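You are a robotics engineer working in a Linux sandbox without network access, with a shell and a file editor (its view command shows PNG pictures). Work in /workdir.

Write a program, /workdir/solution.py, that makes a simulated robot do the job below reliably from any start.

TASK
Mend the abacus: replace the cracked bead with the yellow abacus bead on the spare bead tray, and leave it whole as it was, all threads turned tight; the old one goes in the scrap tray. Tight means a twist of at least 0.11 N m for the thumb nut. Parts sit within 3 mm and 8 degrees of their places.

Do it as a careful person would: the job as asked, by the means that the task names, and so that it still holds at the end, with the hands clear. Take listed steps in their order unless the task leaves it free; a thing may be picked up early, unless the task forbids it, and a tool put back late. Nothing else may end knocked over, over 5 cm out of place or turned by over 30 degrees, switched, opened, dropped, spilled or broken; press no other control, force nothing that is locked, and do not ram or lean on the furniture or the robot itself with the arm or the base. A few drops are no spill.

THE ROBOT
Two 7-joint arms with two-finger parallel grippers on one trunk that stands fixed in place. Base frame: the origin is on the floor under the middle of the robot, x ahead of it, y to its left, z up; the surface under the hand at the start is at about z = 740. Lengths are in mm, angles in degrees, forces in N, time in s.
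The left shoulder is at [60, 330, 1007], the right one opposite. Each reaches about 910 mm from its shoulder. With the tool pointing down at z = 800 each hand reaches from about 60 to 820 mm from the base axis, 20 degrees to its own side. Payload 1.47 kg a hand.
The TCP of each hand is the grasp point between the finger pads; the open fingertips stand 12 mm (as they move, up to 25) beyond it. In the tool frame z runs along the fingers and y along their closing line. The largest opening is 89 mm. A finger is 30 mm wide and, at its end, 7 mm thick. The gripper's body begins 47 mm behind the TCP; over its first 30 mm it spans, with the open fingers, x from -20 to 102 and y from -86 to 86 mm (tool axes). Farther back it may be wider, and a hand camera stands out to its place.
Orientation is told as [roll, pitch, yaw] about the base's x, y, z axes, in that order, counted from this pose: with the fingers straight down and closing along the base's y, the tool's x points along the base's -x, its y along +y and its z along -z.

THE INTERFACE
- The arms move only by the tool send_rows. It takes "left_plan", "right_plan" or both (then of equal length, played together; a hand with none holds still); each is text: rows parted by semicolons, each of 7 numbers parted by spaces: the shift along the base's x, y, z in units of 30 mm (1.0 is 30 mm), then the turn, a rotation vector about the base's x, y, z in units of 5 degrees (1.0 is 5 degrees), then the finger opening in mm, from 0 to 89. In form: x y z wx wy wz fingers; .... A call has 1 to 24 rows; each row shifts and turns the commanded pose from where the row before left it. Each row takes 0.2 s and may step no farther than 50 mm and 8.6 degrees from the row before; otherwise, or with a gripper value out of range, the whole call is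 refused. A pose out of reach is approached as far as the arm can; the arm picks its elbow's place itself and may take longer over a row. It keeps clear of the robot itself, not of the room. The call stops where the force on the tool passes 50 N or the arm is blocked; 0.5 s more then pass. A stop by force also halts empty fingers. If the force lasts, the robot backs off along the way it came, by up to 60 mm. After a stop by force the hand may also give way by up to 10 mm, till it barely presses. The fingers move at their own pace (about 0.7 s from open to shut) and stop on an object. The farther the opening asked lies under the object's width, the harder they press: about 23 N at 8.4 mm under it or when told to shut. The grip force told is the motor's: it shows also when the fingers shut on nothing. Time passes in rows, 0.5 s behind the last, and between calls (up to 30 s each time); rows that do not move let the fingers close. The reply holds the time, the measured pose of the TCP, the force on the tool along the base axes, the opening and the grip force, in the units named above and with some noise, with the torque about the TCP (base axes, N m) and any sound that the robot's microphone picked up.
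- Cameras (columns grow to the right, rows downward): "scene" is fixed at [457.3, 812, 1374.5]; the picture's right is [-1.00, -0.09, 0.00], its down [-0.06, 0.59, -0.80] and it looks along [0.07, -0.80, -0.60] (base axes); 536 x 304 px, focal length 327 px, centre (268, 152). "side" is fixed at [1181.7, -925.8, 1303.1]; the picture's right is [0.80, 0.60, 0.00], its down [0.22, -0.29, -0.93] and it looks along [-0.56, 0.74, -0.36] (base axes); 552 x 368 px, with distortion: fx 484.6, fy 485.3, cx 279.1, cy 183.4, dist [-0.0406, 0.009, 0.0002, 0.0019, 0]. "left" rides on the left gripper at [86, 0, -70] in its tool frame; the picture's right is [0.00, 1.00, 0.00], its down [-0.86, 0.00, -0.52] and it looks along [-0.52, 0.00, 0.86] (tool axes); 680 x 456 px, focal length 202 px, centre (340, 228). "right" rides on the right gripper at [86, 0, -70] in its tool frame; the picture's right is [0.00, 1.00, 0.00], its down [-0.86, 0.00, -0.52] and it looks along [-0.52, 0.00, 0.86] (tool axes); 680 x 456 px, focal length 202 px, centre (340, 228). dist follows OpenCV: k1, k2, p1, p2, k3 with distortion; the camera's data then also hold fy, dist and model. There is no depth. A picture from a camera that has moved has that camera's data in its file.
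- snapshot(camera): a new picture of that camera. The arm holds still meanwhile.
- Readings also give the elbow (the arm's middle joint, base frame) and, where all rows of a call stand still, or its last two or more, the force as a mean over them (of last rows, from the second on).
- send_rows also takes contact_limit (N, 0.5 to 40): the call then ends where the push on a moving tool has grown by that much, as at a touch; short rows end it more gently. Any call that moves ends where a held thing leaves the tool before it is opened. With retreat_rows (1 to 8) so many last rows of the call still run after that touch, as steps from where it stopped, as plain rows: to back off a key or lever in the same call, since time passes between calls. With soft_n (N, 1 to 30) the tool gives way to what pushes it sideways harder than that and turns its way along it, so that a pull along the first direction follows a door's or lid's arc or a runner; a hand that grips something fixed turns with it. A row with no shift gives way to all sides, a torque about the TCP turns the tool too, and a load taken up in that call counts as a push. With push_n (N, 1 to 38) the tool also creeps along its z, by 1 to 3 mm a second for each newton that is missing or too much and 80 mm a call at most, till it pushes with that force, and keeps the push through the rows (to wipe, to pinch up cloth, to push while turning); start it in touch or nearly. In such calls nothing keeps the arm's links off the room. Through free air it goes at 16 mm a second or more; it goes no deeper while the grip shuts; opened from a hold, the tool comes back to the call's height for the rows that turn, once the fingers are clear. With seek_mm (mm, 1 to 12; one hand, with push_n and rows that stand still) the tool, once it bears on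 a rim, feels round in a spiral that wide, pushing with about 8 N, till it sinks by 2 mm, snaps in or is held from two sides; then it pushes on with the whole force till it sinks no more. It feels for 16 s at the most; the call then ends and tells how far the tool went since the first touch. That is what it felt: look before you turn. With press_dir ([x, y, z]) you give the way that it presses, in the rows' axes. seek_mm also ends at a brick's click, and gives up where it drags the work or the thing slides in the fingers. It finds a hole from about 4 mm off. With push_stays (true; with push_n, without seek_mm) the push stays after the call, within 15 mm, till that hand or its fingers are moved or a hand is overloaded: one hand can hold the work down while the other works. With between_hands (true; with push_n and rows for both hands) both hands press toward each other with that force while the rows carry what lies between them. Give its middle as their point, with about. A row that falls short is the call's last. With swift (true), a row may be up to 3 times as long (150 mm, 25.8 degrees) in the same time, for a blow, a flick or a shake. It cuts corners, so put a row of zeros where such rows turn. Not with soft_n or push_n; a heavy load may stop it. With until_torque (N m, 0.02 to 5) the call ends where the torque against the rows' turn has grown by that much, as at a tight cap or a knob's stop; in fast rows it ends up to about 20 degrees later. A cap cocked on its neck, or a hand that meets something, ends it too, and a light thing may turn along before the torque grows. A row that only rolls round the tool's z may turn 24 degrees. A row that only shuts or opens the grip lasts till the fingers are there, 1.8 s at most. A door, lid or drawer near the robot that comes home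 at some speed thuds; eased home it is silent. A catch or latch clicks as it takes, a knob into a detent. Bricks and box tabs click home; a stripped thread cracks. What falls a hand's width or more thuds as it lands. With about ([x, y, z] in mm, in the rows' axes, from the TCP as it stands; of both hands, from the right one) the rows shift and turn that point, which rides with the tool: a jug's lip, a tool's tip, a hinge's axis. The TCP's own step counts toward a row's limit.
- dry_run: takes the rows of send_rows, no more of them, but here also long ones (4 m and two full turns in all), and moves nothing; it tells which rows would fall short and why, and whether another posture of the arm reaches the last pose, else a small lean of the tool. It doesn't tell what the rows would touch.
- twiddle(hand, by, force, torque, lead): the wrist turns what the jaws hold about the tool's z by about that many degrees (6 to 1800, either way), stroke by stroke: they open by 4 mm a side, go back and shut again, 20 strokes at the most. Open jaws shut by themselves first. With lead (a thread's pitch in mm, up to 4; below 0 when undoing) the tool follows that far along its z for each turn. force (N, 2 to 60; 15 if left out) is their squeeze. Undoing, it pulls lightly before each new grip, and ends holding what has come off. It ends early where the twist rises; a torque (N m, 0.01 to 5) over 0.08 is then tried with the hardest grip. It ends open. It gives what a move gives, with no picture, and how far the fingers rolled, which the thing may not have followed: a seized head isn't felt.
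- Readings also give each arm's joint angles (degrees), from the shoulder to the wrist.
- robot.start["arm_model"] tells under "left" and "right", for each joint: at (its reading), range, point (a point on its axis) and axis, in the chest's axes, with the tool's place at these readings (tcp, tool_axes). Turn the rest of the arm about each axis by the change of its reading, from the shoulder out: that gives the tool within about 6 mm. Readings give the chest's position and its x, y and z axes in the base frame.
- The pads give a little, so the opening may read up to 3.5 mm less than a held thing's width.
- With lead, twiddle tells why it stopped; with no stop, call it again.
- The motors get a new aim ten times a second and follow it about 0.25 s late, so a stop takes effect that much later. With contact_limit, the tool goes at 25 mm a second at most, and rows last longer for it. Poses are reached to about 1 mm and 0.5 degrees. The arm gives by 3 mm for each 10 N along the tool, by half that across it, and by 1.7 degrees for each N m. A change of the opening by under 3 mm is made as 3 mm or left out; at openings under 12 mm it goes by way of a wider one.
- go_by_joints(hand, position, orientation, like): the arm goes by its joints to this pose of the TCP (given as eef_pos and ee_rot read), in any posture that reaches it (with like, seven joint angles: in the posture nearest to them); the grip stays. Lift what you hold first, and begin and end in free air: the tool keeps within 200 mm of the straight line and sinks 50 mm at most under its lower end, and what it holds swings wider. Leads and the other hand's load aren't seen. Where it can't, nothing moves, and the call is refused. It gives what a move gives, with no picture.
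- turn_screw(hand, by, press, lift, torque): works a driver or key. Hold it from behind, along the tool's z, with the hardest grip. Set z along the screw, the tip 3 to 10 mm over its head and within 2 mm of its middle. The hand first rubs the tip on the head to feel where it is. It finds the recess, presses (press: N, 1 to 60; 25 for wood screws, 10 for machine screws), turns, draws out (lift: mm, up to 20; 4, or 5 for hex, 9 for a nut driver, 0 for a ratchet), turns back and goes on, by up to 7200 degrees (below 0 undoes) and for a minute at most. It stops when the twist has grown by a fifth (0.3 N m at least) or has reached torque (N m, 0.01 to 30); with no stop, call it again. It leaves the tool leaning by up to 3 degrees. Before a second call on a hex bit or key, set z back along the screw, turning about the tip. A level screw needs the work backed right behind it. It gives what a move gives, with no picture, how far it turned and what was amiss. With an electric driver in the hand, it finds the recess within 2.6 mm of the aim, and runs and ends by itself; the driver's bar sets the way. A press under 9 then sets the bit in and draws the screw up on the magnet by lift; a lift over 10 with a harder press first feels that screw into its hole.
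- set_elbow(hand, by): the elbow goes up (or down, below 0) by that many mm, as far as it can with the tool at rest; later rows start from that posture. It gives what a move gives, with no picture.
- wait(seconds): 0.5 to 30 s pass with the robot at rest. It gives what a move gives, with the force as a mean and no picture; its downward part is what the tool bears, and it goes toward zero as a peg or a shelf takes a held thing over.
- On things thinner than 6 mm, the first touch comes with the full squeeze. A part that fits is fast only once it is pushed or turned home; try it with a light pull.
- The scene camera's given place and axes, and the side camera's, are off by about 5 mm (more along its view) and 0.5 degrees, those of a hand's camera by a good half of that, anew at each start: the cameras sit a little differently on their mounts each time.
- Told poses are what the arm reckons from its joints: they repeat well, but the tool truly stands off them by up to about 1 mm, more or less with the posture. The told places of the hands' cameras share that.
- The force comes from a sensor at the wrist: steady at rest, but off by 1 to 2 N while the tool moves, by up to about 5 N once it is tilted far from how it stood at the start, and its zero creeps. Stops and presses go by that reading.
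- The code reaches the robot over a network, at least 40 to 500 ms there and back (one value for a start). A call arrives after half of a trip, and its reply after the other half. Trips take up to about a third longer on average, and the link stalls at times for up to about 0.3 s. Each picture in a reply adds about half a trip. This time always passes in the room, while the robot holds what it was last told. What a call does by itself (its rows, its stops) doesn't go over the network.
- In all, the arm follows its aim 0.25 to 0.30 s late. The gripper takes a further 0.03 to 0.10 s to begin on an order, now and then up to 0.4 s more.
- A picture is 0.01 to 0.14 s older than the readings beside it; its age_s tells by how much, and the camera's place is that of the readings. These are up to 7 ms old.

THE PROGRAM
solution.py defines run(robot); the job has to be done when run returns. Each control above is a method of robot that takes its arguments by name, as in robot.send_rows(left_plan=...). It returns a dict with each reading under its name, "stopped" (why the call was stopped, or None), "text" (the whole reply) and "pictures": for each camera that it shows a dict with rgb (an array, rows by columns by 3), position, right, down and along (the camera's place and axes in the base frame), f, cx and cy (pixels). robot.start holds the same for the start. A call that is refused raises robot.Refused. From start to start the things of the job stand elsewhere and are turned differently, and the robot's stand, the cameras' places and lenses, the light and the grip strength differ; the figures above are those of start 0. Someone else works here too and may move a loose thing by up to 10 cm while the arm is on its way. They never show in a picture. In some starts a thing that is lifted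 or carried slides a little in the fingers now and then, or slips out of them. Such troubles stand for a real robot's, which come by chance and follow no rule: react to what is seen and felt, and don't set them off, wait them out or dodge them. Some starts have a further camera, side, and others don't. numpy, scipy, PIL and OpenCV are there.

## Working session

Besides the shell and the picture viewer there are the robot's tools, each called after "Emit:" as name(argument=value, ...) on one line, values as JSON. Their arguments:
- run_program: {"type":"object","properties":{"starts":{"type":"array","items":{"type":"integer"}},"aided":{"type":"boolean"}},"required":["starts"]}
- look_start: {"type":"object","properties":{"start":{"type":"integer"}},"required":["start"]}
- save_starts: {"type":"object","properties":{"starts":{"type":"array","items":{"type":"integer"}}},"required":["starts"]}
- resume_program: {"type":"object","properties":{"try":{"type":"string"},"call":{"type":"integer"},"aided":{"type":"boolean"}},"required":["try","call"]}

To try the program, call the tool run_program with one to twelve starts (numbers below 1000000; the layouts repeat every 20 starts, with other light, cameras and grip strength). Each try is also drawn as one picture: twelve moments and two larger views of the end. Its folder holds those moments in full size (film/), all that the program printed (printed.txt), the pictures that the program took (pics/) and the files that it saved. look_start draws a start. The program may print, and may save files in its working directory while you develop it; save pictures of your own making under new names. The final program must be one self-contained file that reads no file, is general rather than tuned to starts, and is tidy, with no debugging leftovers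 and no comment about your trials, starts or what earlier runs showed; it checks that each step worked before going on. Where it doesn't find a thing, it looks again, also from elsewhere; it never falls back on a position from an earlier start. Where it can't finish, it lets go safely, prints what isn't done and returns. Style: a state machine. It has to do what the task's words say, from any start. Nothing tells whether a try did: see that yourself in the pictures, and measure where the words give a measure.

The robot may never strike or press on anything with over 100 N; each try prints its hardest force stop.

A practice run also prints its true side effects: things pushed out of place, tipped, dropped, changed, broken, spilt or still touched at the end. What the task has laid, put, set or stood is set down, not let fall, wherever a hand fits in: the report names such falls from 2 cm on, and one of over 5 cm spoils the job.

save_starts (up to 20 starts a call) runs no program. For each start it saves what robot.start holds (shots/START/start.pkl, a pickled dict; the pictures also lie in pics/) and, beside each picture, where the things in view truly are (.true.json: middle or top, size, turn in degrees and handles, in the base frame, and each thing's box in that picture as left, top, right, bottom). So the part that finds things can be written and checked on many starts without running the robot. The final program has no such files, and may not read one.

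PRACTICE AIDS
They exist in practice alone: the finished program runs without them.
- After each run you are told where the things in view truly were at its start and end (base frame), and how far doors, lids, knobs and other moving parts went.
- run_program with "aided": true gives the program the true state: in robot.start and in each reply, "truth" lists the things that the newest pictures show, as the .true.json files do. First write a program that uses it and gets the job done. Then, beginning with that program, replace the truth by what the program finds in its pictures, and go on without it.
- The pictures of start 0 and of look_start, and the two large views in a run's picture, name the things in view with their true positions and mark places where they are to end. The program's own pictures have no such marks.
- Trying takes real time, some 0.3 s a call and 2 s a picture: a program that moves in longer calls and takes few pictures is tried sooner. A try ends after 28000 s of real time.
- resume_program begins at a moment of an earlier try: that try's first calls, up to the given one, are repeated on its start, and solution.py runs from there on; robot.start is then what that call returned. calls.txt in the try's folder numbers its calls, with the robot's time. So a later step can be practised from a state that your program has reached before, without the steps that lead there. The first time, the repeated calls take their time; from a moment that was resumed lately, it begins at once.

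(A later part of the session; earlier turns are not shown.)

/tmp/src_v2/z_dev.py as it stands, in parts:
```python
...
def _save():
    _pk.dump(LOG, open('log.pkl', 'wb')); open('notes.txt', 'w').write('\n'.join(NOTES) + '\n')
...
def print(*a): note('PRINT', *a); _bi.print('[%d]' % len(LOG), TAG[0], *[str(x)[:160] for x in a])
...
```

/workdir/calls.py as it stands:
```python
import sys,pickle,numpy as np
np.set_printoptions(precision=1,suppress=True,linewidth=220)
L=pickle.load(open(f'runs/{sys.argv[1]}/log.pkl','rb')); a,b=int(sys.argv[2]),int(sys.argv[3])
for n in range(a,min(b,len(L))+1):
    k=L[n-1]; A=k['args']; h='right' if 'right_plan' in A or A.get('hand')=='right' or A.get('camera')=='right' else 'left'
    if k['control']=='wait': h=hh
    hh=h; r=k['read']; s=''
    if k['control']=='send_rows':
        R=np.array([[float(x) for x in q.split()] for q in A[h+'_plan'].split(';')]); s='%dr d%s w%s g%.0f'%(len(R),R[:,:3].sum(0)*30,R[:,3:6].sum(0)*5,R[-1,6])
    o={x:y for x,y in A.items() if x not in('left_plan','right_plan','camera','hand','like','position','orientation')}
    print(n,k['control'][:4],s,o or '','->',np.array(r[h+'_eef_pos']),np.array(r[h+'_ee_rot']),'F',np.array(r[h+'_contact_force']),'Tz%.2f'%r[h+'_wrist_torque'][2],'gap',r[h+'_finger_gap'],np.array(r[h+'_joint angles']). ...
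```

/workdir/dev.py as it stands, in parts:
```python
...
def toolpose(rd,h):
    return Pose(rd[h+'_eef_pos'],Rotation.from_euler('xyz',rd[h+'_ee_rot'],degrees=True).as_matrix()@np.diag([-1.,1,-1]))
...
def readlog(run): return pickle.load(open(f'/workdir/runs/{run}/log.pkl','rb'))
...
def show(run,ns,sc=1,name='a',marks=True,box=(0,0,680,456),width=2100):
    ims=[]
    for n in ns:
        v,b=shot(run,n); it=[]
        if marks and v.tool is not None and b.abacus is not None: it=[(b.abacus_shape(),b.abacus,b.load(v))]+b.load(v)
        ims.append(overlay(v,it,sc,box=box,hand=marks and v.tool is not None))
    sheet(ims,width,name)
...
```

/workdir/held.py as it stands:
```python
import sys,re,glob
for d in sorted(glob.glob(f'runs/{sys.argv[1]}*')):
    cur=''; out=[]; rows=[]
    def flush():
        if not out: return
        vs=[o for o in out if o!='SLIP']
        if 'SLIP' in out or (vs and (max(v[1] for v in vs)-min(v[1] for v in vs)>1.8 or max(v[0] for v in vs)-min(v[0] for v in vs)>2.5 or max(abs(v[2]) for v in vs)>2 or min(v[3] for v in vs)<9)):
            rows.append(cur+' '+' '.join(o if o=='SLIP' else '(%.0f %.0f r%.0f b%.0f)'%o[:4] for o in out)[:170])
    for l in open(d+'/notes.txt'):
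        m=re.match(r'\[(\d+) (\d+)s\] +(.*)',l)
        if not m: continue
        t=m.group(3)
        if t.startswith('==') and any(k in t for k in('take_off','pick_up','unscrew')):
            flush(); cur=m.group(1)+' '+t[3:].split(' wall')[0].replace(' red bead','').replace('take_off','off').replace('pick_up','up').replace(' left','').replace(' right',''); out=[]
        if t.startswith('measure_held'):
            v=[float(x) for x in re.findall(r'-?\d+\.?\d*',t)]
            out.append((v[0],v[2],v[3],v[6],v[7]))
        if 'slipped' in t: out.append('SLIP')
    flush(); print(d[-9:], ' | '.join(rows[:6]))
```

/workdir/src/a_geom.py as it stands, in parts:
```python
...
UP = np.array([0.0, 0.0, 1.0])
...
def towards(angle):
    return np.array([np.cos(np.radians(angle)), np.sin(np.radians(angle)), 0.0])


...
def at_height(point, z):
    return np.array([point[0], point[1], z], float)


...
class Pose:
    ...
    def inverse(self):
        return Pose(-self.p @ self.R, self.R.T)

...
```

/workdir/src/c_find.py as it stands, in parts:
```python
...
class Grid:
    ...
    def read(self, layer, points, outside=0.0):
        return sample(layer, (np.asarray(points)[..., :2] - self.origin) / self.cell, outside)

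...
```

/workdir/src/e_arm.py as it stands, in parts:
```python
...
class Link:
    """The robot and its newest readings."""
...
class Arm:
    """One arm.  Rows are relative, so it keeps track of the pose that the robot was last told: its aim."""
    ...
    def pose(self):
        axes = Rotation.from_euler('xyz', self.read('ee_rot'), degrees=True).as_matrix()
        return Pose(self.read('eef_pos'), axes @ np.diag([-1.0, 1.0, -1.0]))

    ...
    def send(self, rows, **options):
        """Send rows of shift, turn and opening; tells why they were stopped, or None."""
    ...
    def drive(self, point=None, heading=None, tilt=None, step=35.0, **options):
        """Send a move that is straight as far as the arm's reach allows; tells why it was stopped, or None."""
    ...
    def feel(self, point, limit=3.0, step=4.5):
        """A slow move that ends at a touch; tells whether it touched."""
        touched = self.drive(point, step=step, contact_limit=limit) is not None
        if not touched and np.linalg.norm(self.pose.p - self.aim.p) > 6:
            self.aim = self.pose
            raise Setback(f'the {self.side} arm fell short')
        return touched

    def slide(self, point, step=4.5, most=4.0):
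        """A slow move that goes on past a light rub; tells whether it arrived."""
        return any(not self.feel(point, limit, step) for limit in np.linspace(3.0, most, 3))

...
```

View /workdir/v/a.png

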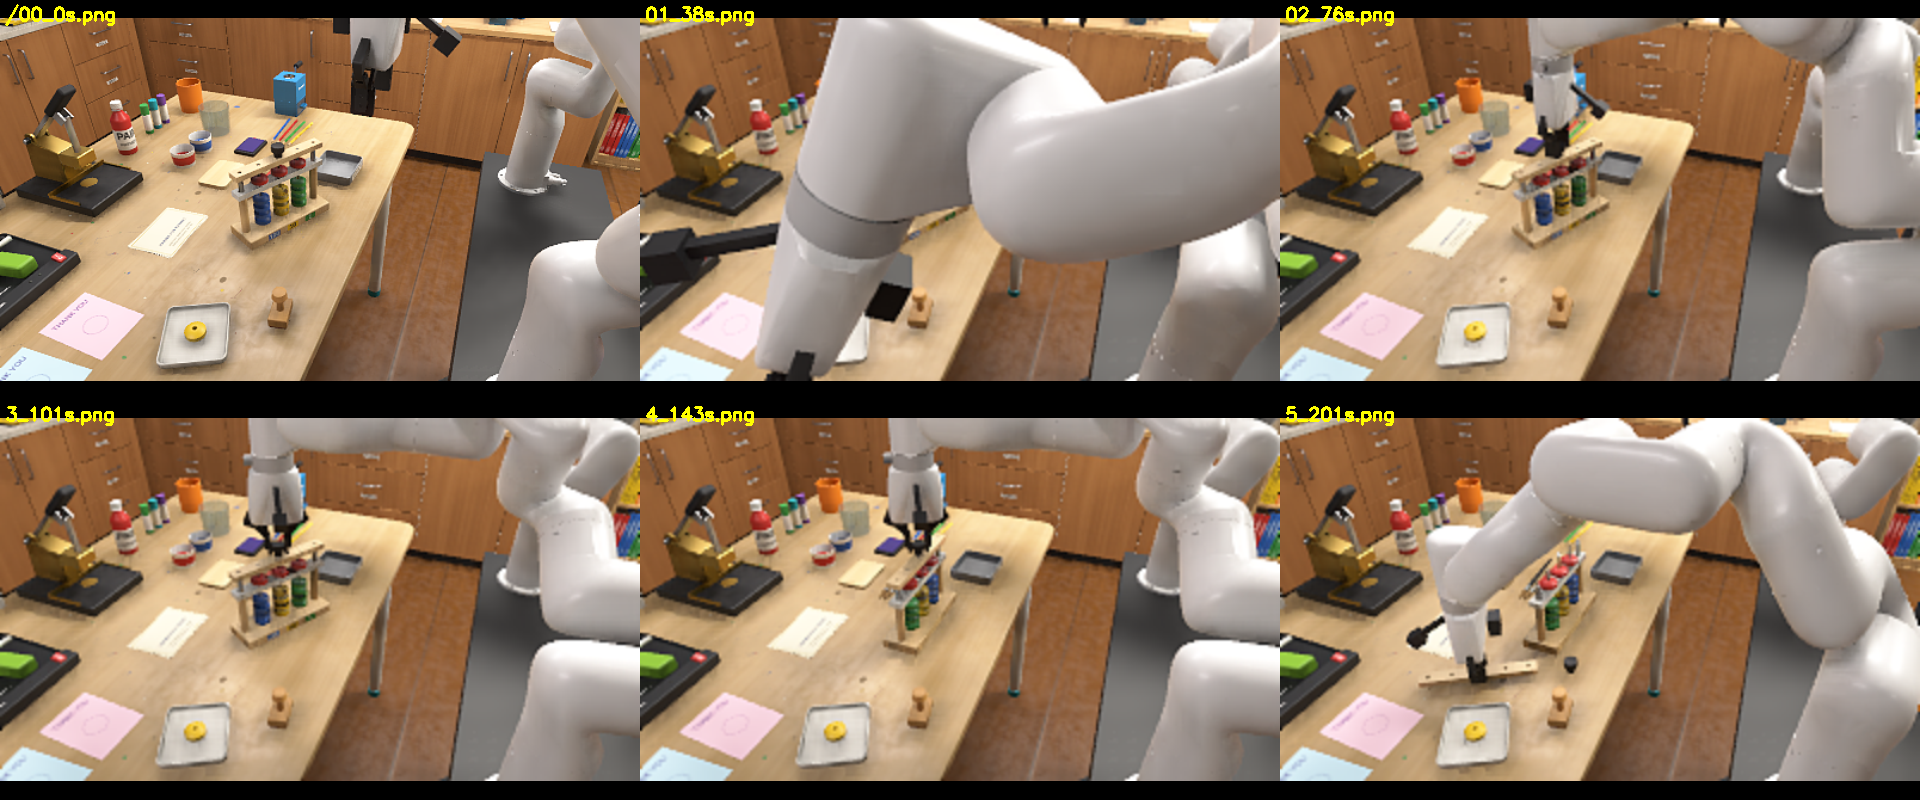

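```bash
cd /workdir; awk -F'[][ ]' '$2>=318 && $2<=407' runs/015_start76/notes.txt | cut -c1-170
```

```text
[318 519s]    refine second red bead [593.3  46.4 752. ] 0.0 s0.96
[321 523s]    refine second red bead [593.2  46.7 751.6] -135.2 s1.00
[323 528s]    feel False to [593.2  46.7 780.1] at [593.4  46.5 779.5] F[ 0.1 -0.5  0.3]
[324 531s]    feel False to [593.2  46.7 765.1] at [593.2  46.5 764.2] F[ 0.3 -0.5  0.3]
[326 532s]    refine second red bead [593.3  47.1 751.6] -135.2 s0.95
[329 535s]    measure_held [-0.4  0.1 15.1] [ 0.2 -0.  -0. ] bite 23 s1.00
[329 535s] == put_on:second red bead left wall 1765
[333 541s]    measure_held [-2.2  0.  13.4] [ 0.3  0.  -0. ] bite 24 s0.81
[333 541s]    measure_abacus True [438.7  -1.6 740. ] 22.9 s0.83
[335 543s]    measure_held [-1.4 -0.1 12.8] [ 0.5  0.  -0. ] bite 25 s0.91
[335 543s]    measure_abacus True [438.5  -1.5 739.9] 22.9 s0.92
[337 547s]    feel True to [439.   -2.7 910.6] at [438.1  -3.  931.5] F[-0.1 -0.1  0.7]
[338 549s]    feel True to [439.   -2.7 910.6] at [438.2  -3.1 931.6] F[-0.1 -0.4  0.2]
[339 550s]    feel True to [439.   -2.7 910.6] at [438.2  -3.  931.5] F[-0.3 -0.3  0.7]
[339 550s] PRINT put_on: the second red bead stopped 53 mm short
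[339 550s] == recover:second red bead left wall 1828
[340 552s]    feel False to [438.2  -3.  962. ] at [438.2  -3.1 962.1] F[ 0.3 -0.2  0.1]
[341 553s] == put_on:second red bead left wall 1841
[344 556s]    measure_held [-0.8  0.2 13.1] [ 0.5  0.  -0. ] bite 25 s0.93
[344 556s]    measure_abacus True [438.5  -1.7 739.9] 22.8 s0.82
[346 559s]    measure_held [-1.2 -0.1 12.5] [ 0.6  0.  -0. ] bite 25 s0.91
[346 559s]    measure_abacus True [438.8  -1.3 740. ] 22.8 s0.94
[348 563s]    feel True to [439.1  -2.4 910.5] at [438.9  -2.2 930.4] F[ 0.1 -0.4  0.5]
[349 564s]    feel True to [439.1  -2.4 910.5] at [439.   -2.2 930.6] F[ 0.3 -0.5  0.6]
[350 567s]    feel True to [439.1  -2.4 910.5] at [439.   -1.8 920.1] F[ 0.1 -0.3  0.5]
[350 567s] PRINT put_on: the second red bead stopped 42 mm short
[350 567s] == recover:second red bead left wall 1899
[351 570s]    feel False to [439.   -1.8 962. ] at [438.7  -2.7 963.1] F[ 0.  -0.5  0.4]
[352 571s] == put_on:second red bead left wall 1920
[355 574s]    measure_held [ 0.1 -0.1  7.8] [ 0.5  0.  -0. ] bite 30 s0.93
[355 574s]    measure_abacus True [438.8  -1.5 740.1] 22.8 s0.82
[357 576s]    measure_held [-1.8 -0.5  8.8] [ 0.5  0.  -0. ] bite 29 s0.86
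[357 576s]    measure_abacus True [438.1  -1.5 740. ] 22.7 s0.91
[359 579s]    feel True to [439.   -5.1 906.8] at [439.4  -5.5 928.4] F[ 0.4 -0.3  0.9]
[360 581s]    feel True to [439.   -5.1 906.8] at [439.8  -5.7 928.4] F[0.  0.1 1. ]
[361 582s]    feel True to [439.   -5.1 906.8] at [439.6  -5.3 928.4] F[-0.4  0.1  0.6]
[361 582s] PRINT put_on: the second red bead stopped 54 mm short
[361 582s] == recover:second red bead left wall 1986
[362 585s]    feel False to [439.6  -5.3 962. ] at [439.2  -5.3 962.1] F[ 0.  -0.4  0.3]
[363 586s] == put_on:second red bead left wall 1999
[366 588s]    measure_held [-1.4 -0.3  8.3] [ 0.6  0.  -0. ] bite 29 s0.84
[366 588s]    measure_abacus True [438.3  -1.5 739.7] 22.7 s0.83
[368 590s]    measure_held [-1.4 -0.6  8.2] [ 0.7  0.  -0. ] bite 30 s0.95
[368 590s]    measure_abacus False [438.3  -1.5 739.7] 22.7 s0.45
[368 590s] PRINT put_on: the abacus has moved
[368 590s] == recover:second red bead left wall 2020
[369 592s]    feel False to [440.1  -3.3 962. ] at [439.2  -3.1 956.7] F[-0.2 -0.5  0.6]
[370 594s] == find_abacus:second red bead left wall 2050
[373 596s]    measure_abacus True [439.2  -1.4 740. ] 22.6 s0.88
[373 596s] == put_on:second red bead left wall 2057
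[376 600s]    measure_held [-1.2 -0.1  8.1] [ 0.7  0.  -0. ] bite 30 s0.91
[376 600s]    measure_abacus True [438.9  -1.2 740.2] 22.7 s0.84
[378 602s]    measure_held [-1.1 -0.3  7.8] [ 0.8  0.  -0. ] bite 30 s0.95
[378 602s]    measure_abacus False [438.9  -1.2 740.2] 22.7 s0.46
[378 602s] PRINT put_on: the abacus has moved
[378 602s] == recover:second red bead left wall 2078
[379 604s] PRINT recover: the left arm fell short
[379 604s] == recover:second red bead left wall 2108
[380 606s]    feel False to [438.2  -2.5 962. ] at [439.   -2.7 962.8] F[ 0.3 -0.6  0.1]
[381 607s] == find_abacus:second red bead left wall 2112
[383 609s]    measure_abacus True [439.2  -1.5 740. ] 22.4 s0.87
[383 609s] == put_on:second red bead left wall 2118
[386 613s]    measure_held [0.1 0.  2.4] [ 0.9  0.  -0. ] bite 35 s0.83
[386 613s]    measure_abacus True [438.9  -1.4 739.9] 22.5 s0.83
[387 614s] PRINT put_on: the left arm did not get there: out of reach
[387 614s] == recover:second red bead left wall 2135
[388 616s] PRINT recover: the left arm fell short
[388 616s] == recover:second red bead left wall 2161
[389 618s]    feel False to [439.3  -1.1 962. ] at [439.2  -1.4 962.3] F[ 0.7 -0.3  0.3]
[390 619s] == put_on:second red bead left wall 2166
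[393 621s]    measure_held [-0.4  0.2  1.7] [ 1.  0. -0.] bite 36 s0.87
[393 621s]    measure_abacus True [439.1  -1.3 740. ] 22.4 s0.83
[394 623s] PRINT put_on: the left arm did not get there: out of reach
[394 623s] == recover:second red bead left wall 2180
[395 625s] PRINT recover: the left arm fell short
[395 625s] == recover:second red bead left wall 2210
[396 626s]    feel False to [439.5  -1.4 962. ] at [439.2  -1.5 962.2] F[0.5 0.  0.1]
[397 627s] == give_up:second red bead left wall 2215
[397 627s] == recover:second red bead left wall 2215
[397 627s] == park:second red bead left wall 2215
[399 630s]    measure_held [ 0.1 -0.   2.1] [ 1.  0. -0.] bite 36 s0.56
[402 636s]    feel False to [525.8 210.  773.9] at [526.4 210.  774.6] F[ 0.8 -0.3  0.1]
[403 638s]    feel True to [525.8 210.  728.1] at [526.6 210.  765. ] F[ 0.5 -0.4  0.6]
[405 641s]    feel False to [526.6 210.  787. ] at [526.2 209.8 786.5] F[0.4 0.  0.2]
[406 643s] == recover:second red bead left wall 2242
[407 644s] PRINT Not done: the thumb nut is not in its place; the top rail is not in its place; the first red bead is not in its place; the second red bead is not in its 
```

```bash
cd /workdir; for d in runs/015*; do echo $d $(awk '/== screw_down/{f=1} /measure_abacus True/{if(!a)a=$(NF-1); if(!f)b=$(NF-1); c=$(NF-1)} END{print a,b,c}' $d/notes.txt) $(grep ' roll -2 ' $d/notes.txt | awk '{printf "%s ", $NF}'); done
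```

```text
runs/015_start62 -40.2 -40.3 -40.3
runs/015_start63 -3.7 -1.5 -1.3 0.15 0.18 0.20 0.24 0.24
runs/015_start65 -34.2 -33.4 -33.5 0.11 0.15 0.15 0.20 0.23
runs/015_start68 -27.9 179.1 178.0 0.14 0.16 0.22 0.19 0.23
runs/015_start69 13.1 14.7 14.3 0.12 0.16 0.03 0.05 0.24 0.10 0.27
runs/015_start71 7.5 -2.8 -4.1 0.16 0.19 0.19 0.25
runs/015_start72 -20.3 -20.3 -20.3
runs/015_start74 41.4 43.3 40.3 0.18 0.19 0.24 0.25
runs/015_start76 20.7 22.4 22.4
runs/015_start77 -29.1 -31.7 -31.6 0.16 0.19 0.22 0.20
runs/015_start78 32.7 29.1 29.1 0.11 0.14 0.16 0.19 0.24
runs/015_start79 -5.7 -5.9 -6.2 0.05 0.19 0.21 0.16 0.17 0.20
```

```bash
cd /workdir; python3 calls.py 015_start76 326 370 j | cut -c1-260
```

```text
326 snap   -> [593.4  46.5 766.8] [  0.    0.1 134.8] F [ 0.4 -0.5  0.3] Tz0.00 gap 52.0 [ 19  41  11  94 -10  46 -11] 
327 send 1r d[0. 0. 0.] w[0. 0. 0.] g0  -> [593.6  46.6 766.8] [  0.    0.1 134.8] F [ 0.3 -0.5  0.2] Tz0.01 gap 34.0 [ 19  41  11  94 -10  46 -11] 
328 send 3r d[ 0.  0. 35.] w[0. 0. 0.] g0  -> [593.4  46.9 802.8] [  0.    0.1 134.8] F [ 0.4 -0.2 -0.4] Tz0.01 gap 34.0 [ 18  37  11  94  -9  50 -12] 
329 snap   -> [593.4  46.9 802.8] [  0.    0.1 134.8] F [ 0.4 -0.2 -0.4] Tz0.01 gap 34.0 [ 18  37  11  94  -9  50 -12] 
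330 send 6r d[  0.    0.  182.3] w[0. 0. 0.] g0  -> [593.7  46.7 984.8] [  0.    0.1 134.8] F [ 0.1 -0.4  0.6] Tz0.00 gap 34.0 [ 18  27  13  79  -6  75 -14] 
331 send 6r d[-196.2  -66.     0.1] w[ -0.1  -0.1 -22. ] g0  -> [396.7 -19.1 984.8] [ -0.1   0.1 112.6] F [ 0.2 -0.3  0.1] Tz0.01 gap 33.7 [ 24   2  23 111  -1  66 -21] 
332 send 1r d[  0.2  -0.1 -30. ] w[-0.   0.   0.1] g0  -> [397.9 -19.8 954.8] [ -0.2   0.1 112.6] F [ 0.3 -0.1  0.2] Tz0.01 gap 33.7 [ 24   4  23 115  -2  62 -20] 
333 snap   -> [397.9 -19.8 954.8] [ -0.2   0.1 112.6] F [ 0.3 -0.1  0.2] Tz0.01 gap 33.7 [ 24   4  23 115  -2  62 -20] 
334 send 2r d[ 42.1  15.9 -13.4] w[-0.1  0.   0.1] g0  -> [439.5  -3.4 941.9] [ -0.1   0.4 113.1] F [0.3 0.1 0. ] Tz0.01 gap 33.7 [ 22   8  21 112  -3  60 -23] 
335 snap   -> [439.5  -3.4 941.9] [ -0.1   0.4 113.1] F [0.3 0.1 0. ] Tz0.01 gap 33.7 [ 22   8  21 112  -3  60 -23] 
336 send 1r d[-0.5  0.8 -2. ] w[-0.2 -0.  -0.1] g0  -> [437.8  -3.2 939.4] [ -0.1   0.4 112.6] F [ 0.6 -0.3 -0.4] Tz0.01 gap 33.7 [ 22   8  21 112  -3  60 -24] 
337 send 15r d[  0.4   0.1 -28.9] w[0. 0. 0.] g0 {'contact_limit': np.float64(3.0)} -> [438.1  -3.  931.5] [ -0.1   0.4 112.6] F [-0.1 -0.1  0.7] Tz0.01 gap 33.7 [ 22   9  21 113  -3  58 -24] stopped in row 7 (left hand): the force on the tool changed by as mu
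338 send 11r d[  0.3   0.1 -20.9] w[0. 0. 0.] g0 {'contact_limit': np.float64(5.25)} -> [438.2  -3.1 931.6] [ -0.1   0.4 112.6] F [-0.1 -0.4  0.2] Tz0.01 gap 33.7 [ 22   9  21 113  -3  58 -24] stopped in row 3 (left hand): the force on the tool changed by as m
339 send 11r d[  0.3   0.1 -21. ] w[0. 0. 0.] g0 {'contact_limit': np.float64(7.5)} -> [438.2  -3.  931.5] [  0.    0.4 112.6] F [-0.3 -0.3  0.7] Tz0.01 gap 33.7 [ 22   9  21 113  -3  58 -24] stopped in row 4 (left hand): the force on the tool changed by as mu
340 send 7r d[ 0.   0.  30.5] w[0. 0. 0.] g0 {'contact_limit': np.float64(3.0)} -> [438.2  -3.1 962.1] [ -0.1   0.5 112.6] F [ 0.3 -0.2  0.1] Tz0.01 gap 33.7 [ 22   7  21 110  -3  63 -24] 
341 send 1r d[ 0.  0. 23.] w[0. 0. 0.] g0  -> [437.7  -2.4 984.7] [  0.    0.4 112.6] F [ 0.3  0.1 -0.1] Tz0.01 gap 33.7 [ 21   6  21 108  -2  67 -24] 
342 send 2r d[-40.5 -17.4   0.1] w[-0.1 -0.   0.3] g0  -> [397.7 -20.  985.8] [  0.    0.5 113.1] F [ 0.7  0.  -0.3] Tz0.00 gap 33.7 [ 24   2  23 111  -1  66 -20] 
343 send 1r d[ -0.1  -0.1 -32.6] w[ 0.   0.  -0.1] g0  -> [398.2 -20.1 953.4] [  0.    0.6 113.1] F [ 0.6 -0.3  0. ] Tz0.00 gap 33.7 [ 24   4  23 115  -2  61 -20] 
344 snap   -> [398.2 -20.1 953.4] [  0.    0.6 113.1] F [ 0.6 -0.3  0. ] Tz0.00 gap 33.7 [ 24   4  23 115  -2  61 -20] 
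345 send 2r d[ 41.2  18.  -11.9] w[-0.  -0.  -0.1] g0  -> [439.1  -2.2 940.2] [  0.    0.5 113.1] F [ 0.3 -0.3  0.5] Tz0.00 gap 33.7 [ 21   8  21 112  -3  60 -24] 
346 snap   -> [439.1  -2.2 940.2] [  0.    0.5 113.1] F [ 0.3 -0.3  0.5] Tz0.00 gap 33.7 [ 21   8  21 112  -3  60 -24] 
347 send 1r d[ 0.1 -0.2 -1.2] w[-0.  -0.  -0.1] g0  -> [439.1  -2.2 938.9] [  0.    0.5 112.6] F [ 0.4 -0.5  0.6] Tz0.01 gap 33.7 [ 21   8  21 112  -3  60 -24] 
348 send 15r d[ -0.   -0.  -28.8] w[0. 0. 0.] g0 {'contact_limit': np.float64(3.0)} -> [438.9  -2.2 930.4] [  0.1   0.5 112.6] F [ 0.1 -0.4  0.5] Tz0.01 gap 33.7 [ 21   9  21 113  -3  58 -24] stopped in row 7 (left hand): the force on the tool changed by as mu
349 send 10r d[ -0.   -0.  -19.9] w[0. 0. 0.] g0 {'contact_limit': np.float64(5.25)} -> [439.   -2.2 930.6] [  0.1   0.5 112.6] F [ 0.3 -0.5  0.6] Tz0.01 gap 33.7 [ 21   9  21 113  -3  58 -24] stopped in row 3 (left hand): the force on the tool changed by as m
350 send 11r d[ -0.   -0.  -20.1] w[0. 0. 0.] g0 {'contact_limit': np.float64(7.5)} -> [439.   -1.8 920.1] [  0.1   0.5 112.6] F [ 0.1 -0.3  0.5] Tz0.01 gap 33.7 [ 22   9  21 114  -4  57 -24] stopped in row 9 (left hand): the force on the tool changed by as mu
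351 send 10r d[ 0.   0.  41.9] w[0. 0. 0.] g0 {'contact_limit': np.float64(3.0)} -> [438.7  -2.7 963.1] [  0.    0.5 112.6] F [ 0.  -0.5  0.4] Tz0.00 gap 33.7 [ 21   7  21 110  -2  63 -24] 
352 send 1r d[ 0.  0. 23.] w[0. 0. 0.] g0  -> [438.9  -2.7 985. ] [  0.1   0.5 112.6] F [ 0.3 -1.2  0.5] Tz-0.01 gap 33.7 [ 21   6  21 107  -2  67 -25] 
353 send 2r d[-41.4 -17.7   0. ] w[-0.  -0.1  0.2] g0  -> [398.4 -19.6 985.8] [  0.    0.6 113. ] F [ 0.6 -0.1  0. ] Tz0.00 gap 33.7 [ 23   2  23 112  -1  66 -20] 
354 send 1r d[ -0.2  -0.1 -32.7] w[ 0.   0.  -0.1] g0  -> [397.8 -20.  953.3] [ -0.1   0.7 112.9] F [-0.1 -0.4  0.1] Tz-0.01 gap 33.7 [ 24   4  23 115  -2  61 -20] 
355 snap   -> [397.8 -20.  953.3] [ -0.1   0.7 112.9] F [-0.1 -0.4  0.1] Tz-0.01 gap 33.7 [ 24   4  23 115  -2  61 -20] 
356 send 2r d[ 41.1  18.5 -16.8] w[ 0.1  0.1 -0. ] g0  -> [439.   -1.9 936.8] [  0.    0.7 112.9] F [ 0.1 -0.5  0.2] Tz0.01 gap 33.7 [ 21   8  21 113  -3  59 -24] 
357 snap   -> [439.   -1.9 936.8] [  0.    0.7 112.9] F [ 0.1 -0.5  0.2] Tz0.01 gap 33.7 [ 21   8  21 113  -3  59 -24] 
358 send 1r d[ 0.2 -3.6 -0.4] w[ 0.1  0.  -0.2] g0  -> [439.1  -5.7 935.2] [  0.    0.6 112.5] F [ 0.7 -0.3  0.2] Tz0.00 gap 33.7 [ 22   9  21 112  -3  59 -24] 
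359 send 15r d[ -0.    0.2 -28.8] w[0. 0. 0.] g0 {'contact_limit': np.float64(3.0)} -> [439.4  -5.5 928.4] [  0.    0.6 112.6] F [ 0.4 -0.3  0.9] Tz0.00 gap 33.7 [ 22   9  21 113  -4  58 -23] stopped in row 6 (left hand): the force on the tool changed by as mu
360 send 11r d[ -0.    0.1 -21.6] w[0. 0. 0.] g0 {'contact_limit': np.float64(5.25)} -> [439.8  -5.7 928.4] [  0.    0.6 112.6] F [0.  0.1 1. ] Tz0.00 gap 33.7 [ 22   9  21 113  -4  58 -23] stopped in row 3 (left hand): the force on the tool changed by as much
361 send 11r d[ -0.    0.1 -21.6] w[0. 0. 0.] g0 {'contact_limit': np.float64(7.5)} -> [439.6  -5.3 928.4] [  0.    0.6 112.6] F [-0.4  0.1  0.6] Tz0.00 gap 33.7 [ 22   9  21 113  -4  58 -23] stopped in row 4 (left hand): the force on the tool changed by as mu
362 send 8r d[ 0.   0.  33.6] w[0. 0. 0.] g0 {'contact_limit': np.float64(3.0)} -> [439.2  -5.3 962.1] [  0.    0.6 112.6] F [ 0.  -0.4  0.3] Tz0.00 gap 33.7 [ 21   7  21 110  -3  63 -24] 
363 send 1r d[ 0.  0. 23.] w[0. 0. 0.] g0  -> [439.   -5.  984.3] [  0.    0.6 112.6] F [-0.3  0.2  0.4] Tz-0.01 gap 33.7 [ 21   6  21 107  -2  66 -24] 
364 send 2r d[-42.7 -15.4   0.2] w[0.1 0.  0. ] g0  -> [396.8 -19.7 985.1] [ -0.1   0.2 112.6] F [ 0.5 -0.4  0. ] Tz0.01 gap 33.7 [ 23   2  23 111  -1  66 -20] 
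365 send 2r d[ -0.   -0.3 -36.3] w[-0.1 -0.   0. ] g0  -> [396.2 -20.7 948.8] [ -0.1   0.5 112.6] F [ 0.5 -0.2  0.8] Tz0.01 gap 33.7 [ 24   4  23 116  -2  60 -20] 
366 snap   -> [396.2 -20.7 948.8] [ -0.1   0.5 112.6] F [ 0.5 -0.2  0.8] Tz0.01 gap 33.7 [ 24   4  23 116  -2  60 -20] 
367 send 2r d[ 41.9  17.9 -12.8] w[-0.2 -0.   0.1] g0  -> [440.1  -3.3 941.3] [ -0.5   0.7 112.8] F [-2.2  1.6  7.9] Tz0.08 gap 33.7 [ 21   8  21 112  -4  59 -23] 
368 snap   -> [440.1  -3.3 941.3] [ -0.5   0.7 112.8] F [-2.2  1.6  7.9] Tz0.08 gap 33.7 [ 21   8  21 112  -4  59 -23] 
369 send 5r d[ 0.   0.  20.7] w[0. 0. 0.] g0 {'contact_limit': np.float64(3.0)} -> [439.2  -3.1 956.7] [  0.    0.5 112.7] F [-0.2 -0.5  0.6] Tz0.00 gap 33.7 [ 21   7  21 110  -3  62 -24] 
370 send 1r d[ 0.  0. 23.] w[0. 0. 0.] g0  -> [438.7  -2.6 979.5] [  0.    0.5 112.7] F [ 0.4 -0.2  0.2] Tz0.00 gap 33.7 [ 21   6  21 108  -2  66 -24] 
```

```bash
cd /workdir; python3 - <<'E'
from dev import *
show('015_start76',[329,333,335,346,355,357,366,368,378,386],sc=2,box=(220,120,460,380),width=2400)
E
```

```text
(no output)
```

View /workdir/v/a.png

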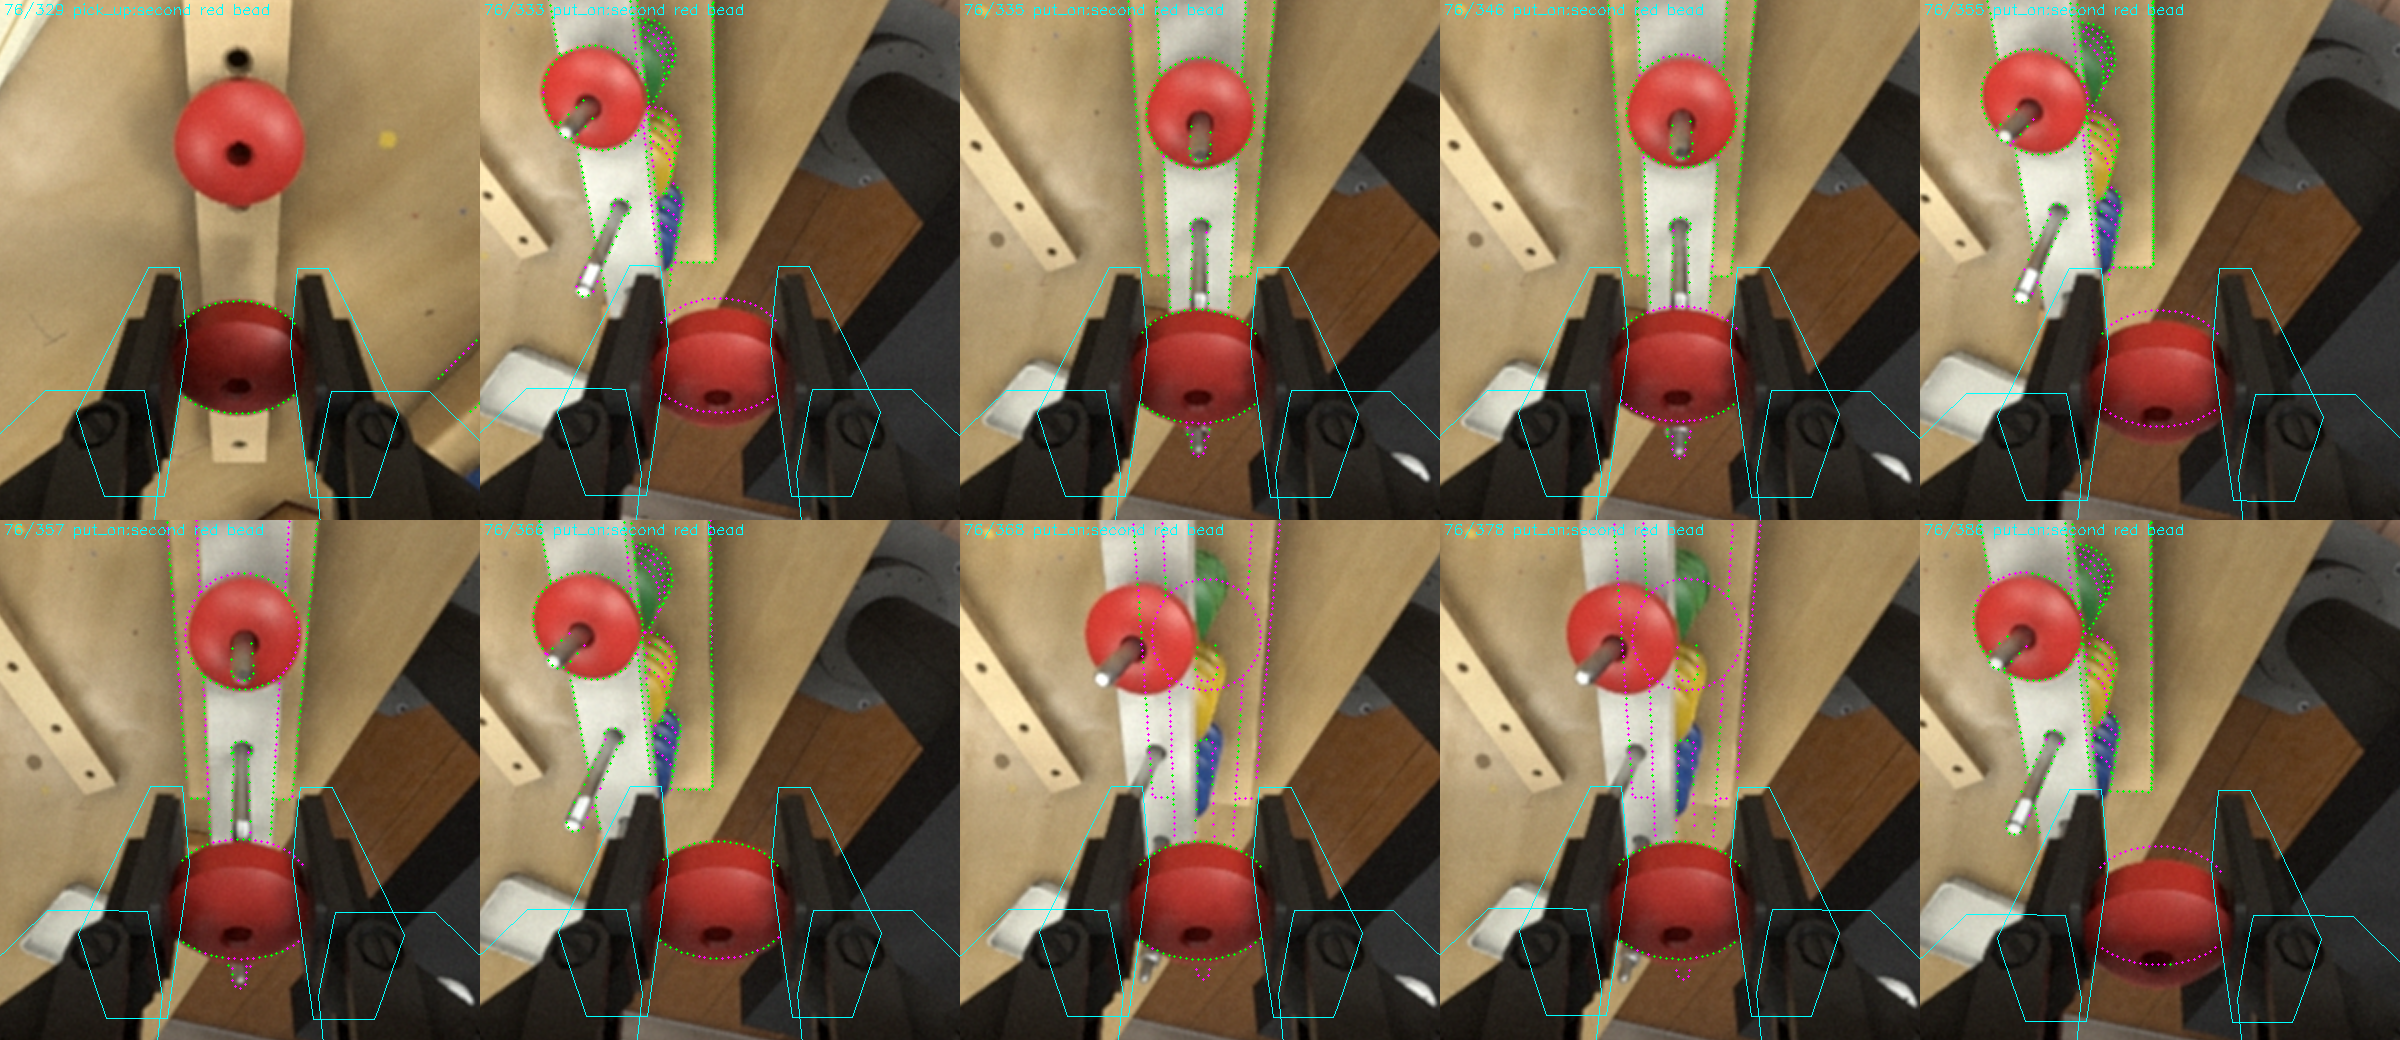

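```bash
cd /workdir; cat > t19.py <<'E'
from dev import *
import sys
for d in sorted(glob.glob('runs/01[012]_*')):
    run=d[5:]
    try: L=readlog(run)
    except Exception: continue
    last=None; out=[]
    for n,k in enumerate(L):
        if k['control']!='snapshot' or not k.get('bench') or 'truth' not in k['reply']: continue
        held=[i for i,p in enumerate(k['bench']['parts']) if p[0]=='HAND']
        if not held: last=None; continue
        c=list(k['pics'])[0]
        if c not in('left','right'): continue
        tool=toolpose(k['read'],c)
        T=[(np.linalg.norm(np.array(t['centre'])-tool.p),t) for t in k['reply']['truth'] if 'centre' in t]
        if not T: continue
        dist,t=min(T,key=lambda a:a[0])
        if dist>40: continue
        ih=tool.inverse()(np.array(t['centre']))
        if last is not None and last[0]==held[0] and np.linalg.norm(ih-last[1])>1.0: out.append('%d %s %s'%(n+1,t['name'][:12],(ih-last[1]).round(1)))
        last=(held[0],ih)
    print(run,' | '.join(out))
print(t)
E
python3 t19.py
```

```text
010_start21 
010_start22 
010_start24 
010_start25 
010_start26 
010_start27 
010_start28 
010_start29 
011_start40 126 red abacus b [ 2.  -0.6 -4.8] | 131 red abacus b [-1.  -0.1  1.5] | 151 red abacus b [ 1.1 -0.1 -1.1] | 201 abacus beam [ 1.2 -0.   3.1] | 268 yellow abacu [0.4 0.6 0.8] | 297 abacus beam [-2.9  1.   0.8] | 302 abacus beam [ 0.5 -1.2  2.1] | 305 abacus beam [-1.2  0.7 -0.3] | 308 abacus beam [0.1 0.1 1.1] | 310 abacus beam [ 1.2 -1.2 -0.7] | 313 abacus beam [-0.9  0.7  0.8] | 316 abacus beam [ 0.   0.1 -1. ] | 318 abacus beam [ 1.5 -0.5  0.5] | 321 abacus beam [-1.5  1.4 -0.1] | 326 abacus beam [ 1.  -0.9  0.1] | 329 abacus beam [-1.   0.8  0.8] | 332 abacus beam [-0.1 -1.  -1.2]
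011_start41 127 red abacus b [-1.1 -0.6  0.7] | 130 red abacus b [ 1.2  1.2 -0.7] | 153 red abacus b [0.7 0.8 0.2] | 198 abacus beam [ 0.4 -1.2 -0.5] | 200 abacus beam [-0.1  0.6  1.3] | 202 abacus beam [-0.1  0.3 -1. ] | 278 yellow abacu [-0.6 -1.1  0.5] | 280 yellow abacu [-0.  -1.  -0.4] | 317 abacus beam [0.  1.2 1.2] | 323 abacus beam [-0.  -0.3 -1.4] | 328 abacus beam [-0.6 -0.4  1. ] | 334 abacus beam [-0.8 -0.7 -1.6] | 336 abacus beam [-0.5  0.9  1.8] | 339 abacus beam [ 1.  -0.6 -0. ] | 345 abacus beam [ 0.7  0.9 -1.1] | 347 abacus beam [-1.3 -0.1  0.4]
011_start42 130 red abacus b [0.6 0.1 1.2] | 153 red abacus b [-1.2  1.   0.8]
011_start43 
011_start44 127 red abacus b [-1.   1.   0.2] | 147 red abacus b [-0.4 -0.6  1.4] | 150 red abacus b [ 0.1  0.4 -1.1] | 196 abacus beam [ 1.2  0.2 -0.1] | 198 abacus beam [-1.  -0.1  0. ] | 200 abacus beam [0.3 0.  1. ] | 203 abacus beam [-0.8 -0.4 -0.9] | 251 yellow abacu [ 0.1  1.1 -0.4] | 292 abacus beam [0.4 0.3 1. ] | 296 abacus beam [ 0.   1.1 -1.5] | 301 abacus beam [-0.4 -0.1  1.5] | 303 abacus beam [ 0.5 -0.8 -0.9] | 307 abacus beam [ 0.1  1.  -1. ] | 318 abacus beam [ 0.   1.2 -0.5] | 323 abacus beam [ 0.7 -0.4  0.9] | 325 abacus beam [-0.9  0.1  0.4] | 329 abacus beam [ 0.1  1.  -1.1] | 331 abacus beam [-0.  -1.3  0.4]
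011_start46 131 red abacus b [-0.3  0.2 -1. ] | 151 red abacus b [ 0.  -2.3  0.4] | 154 red abacus b [-0.5  1.8  0.8] | 206 abacus beam [-0.5  0.   1. ] | 254 yellow abacu [-0.3 -1.  -0.1] | 290 abacus beam [ 0.9  0.1 -0.6] | 301 abacus beam [ 0.2 -0.5 -1.3] | 304 abacus beam [-0.7  0.3  3.2] | 312 abacus beam [ 0.4 -1.   0.1] | 315 abacus beam [-0.1  1.1  0.4] | 332 abacus beam [ 0.6 -0.4  2.7] | 335 abacus beam [ 0.5 -1.  -0.1]
011_start47 131 red abacus b [-1.3 -1.5  0.8] | 151 red abacus b [-0.5  1.   0.8] | 154 red abacus b [-0.7 -0.7 -1.2] | 199 abacus beam [0.6 0.3 0.8] | 203 abacus beam [-1.3 -0.4 -0.2] | 206 abacus beam [1.7 1.4 0.2] | 256 yellow abacu [ 0.2  1.3 -0.1] | 284 abacus beam [ 0.1 -0.2  2.1] | 286 abacus beam [ 0.1  0.1 -1. ] | 295 abacus beam [ 0.1 -0.6  1.3] | 297 abacus beam [-0.2  0.6 -1.8] | 306 abacus beam [-0.6 -0.5  2.1] | 308 abacus beam [ 0.7  0.4 -1.9] | 314 abacus beam [-1.1 -0.6 -0.3] | 323 abacus beam [ 1.1  1.3 -2.6] | 325 abacus beam [-1.4 -0.1  1.8]
011_start50 204 abacus beam [-0.7  0.5  0.8]
011_start53 172 red abacus b [0.5 0.3 1.1]
011_start54 
012_start40 122 red abacus b [-1.  -2.   0.1] | 145 red abacus b [ 1.3 -0.7 -0.1] | 287 abacus beam [-1.   1.6 -0.5] | 344 red abacus b [-1.7  0.5  0.7] | 372 red abacus b [ 0.6  0.9 -0.1] | 374 red abacus b [-0.7  0.1 -1.2]
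012_start41 273 abacus beam [ 0.1 -0.1  1. ] | 330 red abacus b [-0.  -0.1  1.2] | 360 red abacus b [-0.2  0.6 -0.8]
012_start42 192 abacus beam [-0.3 -0.9  0.8]
012_start43 271 yellow abacu [-0.2  1.  -0.4] | 299 abacus beam [-0.5 -0.8  0.5] | 358 red abacus b [-0.6  0.7  0.9]
012_start44 143 red abacus b [ 0.7 -0.2 -0.7] | 242 yellow abacu [-1.1 -0.8  0.3] | 332 red abacus b [ 0.2 -0.9 -0.6] | 358 red abacus b [ 0.1 -0.6  1. ]
012_start46 124 red abacus b [ 0.2 -1.3  0.9] | 194 abacus beam [ 0.6 -1.7  0.3] | 246 yellow abacu [-0.2 -0.6 -1.3] | 276 abacus beam [-0.1  1.   1.7] | 333 red abacus b [-1.7  0.3  1.7] | 361 red abacus b [-0.6  0.3 -4.5]
012_start47 123 red abacus b [-0.3 -0.6  1.7] | 337 red abacus b [-0.9 -0.8 -0. ] | 363 red abacus b [ 0.4 -0.2  1.1]
012_start50 121 red abacus b [-0.4  1.   1. ] | 334 red abacus b [0.1 0.8 0.6] | 360 red abacus b [0.3 0.3 1.9] | 362 red abacus b [-0.5  0.7 -0.9]
012_start53 142 red abacus b [ 1.  -0.3  0.1] | 212 abacus beam [-0.5  1.1  0.3] | 268 yellow abacu [ 1.3 -0.5  0.3] | 358 red abacus b [-0.8  0.8  1.9] | 360 red abacus b [ 0.2 -0.2 -1.4] | 386 red abacus b [-1.1 -0.3  0.1]
012_start54 
012_start55 143 red abacus b [ 0.2  0.3 -1.8] | 295 abacus beam [-0.6  0.8  0.7] | 364 red abacus b [ 0.7 -1.   0.3] | 366 red abacus b [-1.   0.8  1.3] | 377 red abacus b [ 1.3 -0.2 -0.4] | 405 red abacus b [ 0.1 -0.6  1.2] | 407 red abacus b [-0.5  0.9  0.1]
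012_start58 123 red abacus b [ 0.3 -0.5 -5.7] | 146 red abacus b [-0.3 -1.3 -0.9] | 193 abacus beam [0.1 0.4 3.6]
{'name': 'green abacus bead', 'centre': [468.0, -174.0, 827.0], 'size': [36.0, 34.0, 18.0], 'yaw': -55.0, 'tilt': 0, 'foot_top_z': [818.0, 836.0]}
```

```bash
cd /workdir; python3 held.py 012; python3 held.py 015
```

```text
2_start40 383 up:top rail (-1 26 r-0 b12) (-1 28 r-0 b10) (-1 27 r-0 b10)
2_start41 369 up:top rail SLIP
2_start42 152 off:third (0 19 r0 b19) (0 11 r0 b26)
2_start43 
2_start44 
2_start46 344 up:first (-1 16 r0 b22) (-1 11 r0 b27) (-1 11 r0 b27) | 372 up:top rail (1 25 r0 b12) (1 28 r-0 b10) (1 28 r0 b9)
2_start47 402 up:thumb nut (0 26 r0 b24) (1 26 r0 b24) (2 26 r0 b24) (3 28 r0 b23) (2 27 r-0 b23) (2 27 r-0 b23) (1 26 r-0 b24)
2_start50 227 up:spare bead (-14 29 r0 b8) (-14 28 r0 b8) (-14 28 r0 b9)
2_start53 341 up:second (-0 16 r0 b22) (1 18 r-0 b20) (1 17 r0 b21)
2_start54 
2_start55 
2_start58 106 off:first (0 20 r0 b18) (0 14 r0 b23) | 176 off:beam (0 25 r0 b12) (1 28 r0 b9) | 200 off:cracked bead SLIP
5_start62 
5_start63 
5_start65 
5_start68 
5_start69 
5_start71 289 up:third (0 16 r0 b22) (0 16 r0 b22) (-1 14 r0 b24) (-1 14 r0 b24) (-0 14 r0 b24)
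5_start72 
5_start74 258 up:beam (0 25 r0 b12) (0 29 r0 b8) (-0 29 r0 b8)
5_start76 316 up:second (-0 15 r0 b23) (-2 13 r0 b24) (-1 13 r0 b25) (-1 13 r0 b25) (-1 12 r1 b25) (0 8 r0 b30) (-2 9 r0 b29) (-1 8 r1 b29) (-1 8 r1 b30) (-1 8 r1 b30) (-1 8 r1 b30) (0 2 r1 b35)
5_start77 
5_start78 343 up:first (-0 16 r-0 b21) (-2 15 r-0 b22) (-1 14 r0 b23) | 371 up:top rail SLIP | 419 up:thumb nut (0 27 r-0 b23) (0 25 r-0 b25) (0 26 r-0 b24) (-0 27 r-0 b23) (-2 30 r-0 b21) (-4 33 r-0 b17) (-4 33 r-0 b17)
5_start79 
```

```bash
cd /workdir; cat mk.sh x2.py; cat runs/014_start55/printed.txt | cut -c1-200 | head -60
```

```text
cat src/[a-y]_*.py src/z_dev.py $1 > solution.py
def run(robot):
    link = Link(robot); arm = Arm(link, 'right'); arm.grip = 0.0
    say = lambda t: _bi.print(t, arm.pose.p, arm.read('ee_rot'), arm.read('contact_force'), arm.read('wrist_torque').round(2).tolist(), arm.gap, link.readings['clock'])
    say('start'); p0 = arm.pose.p
    for d in [(0,0),(1,0),(-1,0),(0,1),(0,-1),(-1,-1),(1,1)]:
        q = p0 + np.array([*d, 0.]) * 1.2
        arm.drive(at_height(q, p0[2] + 7)); t = arm.feel(q - 6 * UP, 3, 1.5); say(f'{d} {t}')
        arm.drive(at_height(q, p0[2] + 7))
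    arm.drive(p0 + 7 * UP); t = arm.feel(p0 - 6 * UP, 3, 1.5); say(f'again {t}')
    for lim in (5, 7, 9, 12):
        t = arm.feel(p0 - 8 * UP, lim, 1.5); say(f'lim {lim} {t}')
        if not t: break
    _save()
start [626.1 -77.7 935.2] [   0.     0.  -103.5] [-0.9 -0.6  0.6] [0.07, -0.13, -0.01] 34.0 595.9
(0, 0) False [625.4 -77.7 929.9] [   0.     0.  -103.5] [-0.7  0.   0.7] [0.0, -0.12, 0.0] 34.0 599.5
(1, 0) True [627.2 -77.8 936.1] [   0.     0.  -103.5] [-1.  -0.4  0.4] [0.01, -0.11, -0.01] 34.0 603.6
(-1, 0) False [624.7 -78.1 929.6] [   0.     0.  -103.5] [-0.8 -0.3  0.3] [0.04, -0.14, -0.01] 34.0 608.0
(0, 1) True [625.9 -76.7 936. ] [   0.     0.  -103.5] [-1.2 -0.4  0.6] [0.02, -0.16, 0.0] 34.0 612.3
(0, -1) False [626.2 -79.1 929.8] [   0.     0.  -103.5] [-0.8 -0.1  0.3] [0.03, -0.14, 0.0] 34.0 616.7
(-1, -1) False [625.  -79.1 930.2] [   0.     0.  -103.5] [-1.  -0.2  0.4] [0.04, -0.16, -0.01] 34.0 621.2
(1, 1) True [627.6 -76.3 936.7] [   0.     0.  -103.5] [-1.  -0.1  0.9] [0.02, -0.14, 0.0] 34.0 625.3
again True [625.7 -77.9 934.8] [   0.     0.  -103.5] [-0.8 -0.6  0.1] [0.02, -0.07, 0.0] 34.0 629.5
lim 5 True [625.7 -77.9 934.7] [   0.     0.  -103.5] [-0.7 -0.2  0.1] [0.03, -0.11, 0.0] 34.0 631.0
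lim 7 False [625.9 -78.1 926.8] [   0.     0.  -103.5] [-0.8  0.1  0.3] [-0.01, -0.13, -0.01] 34.0 632.8
```

```bash
cd /workdir; cp -r src /tmp/src_v3; cat > x2.py <<'E'
def run(robot):
    link = Link(robot); arm = Arm(link, 'left'); arm.grip = 0.0
    say = lambda t: _bi.print(t, arm.pose.p, arm.read('ee_rot'), arm.read('contact_force'), arm.read('wrist_torque').round(2).tolist(), arm.gap, link.readings['clock'])
    say('start'); c = np.array([438.6, -1.3, 940.]); hd = arm.heading
    for d in [(0,0),(1.8,0),(-1.8,0),(0,1.8),(2.8,0)]:
        q = c + d[0] * towards(hd) + d[1] * towards(hd + 90)
        arm.drive(q, hd, 0.0); t = arm.feel(q - 16 * UP, 3, 2); say(f'{d} {t}')
        if t:
            for k in range(2):
                s = arm.send([(np.zeros(3), np.zeros(3), 0)] * 5, push_n=5, soft_n=1); say('  soft'); 
                if k == 0: _bi.print('    ', link.readings['text'][-260:].replace('\n', ' '))
                arm.aim = arm.pose
                if arm.pose.p[2] < 922: break
        t = arm.slide(at_height(arm.aim.p, 940)); 
        if not t: say('  stuck going up')
    _save()
E
sh mk.sh x2.py
```

```text
(no output)
```

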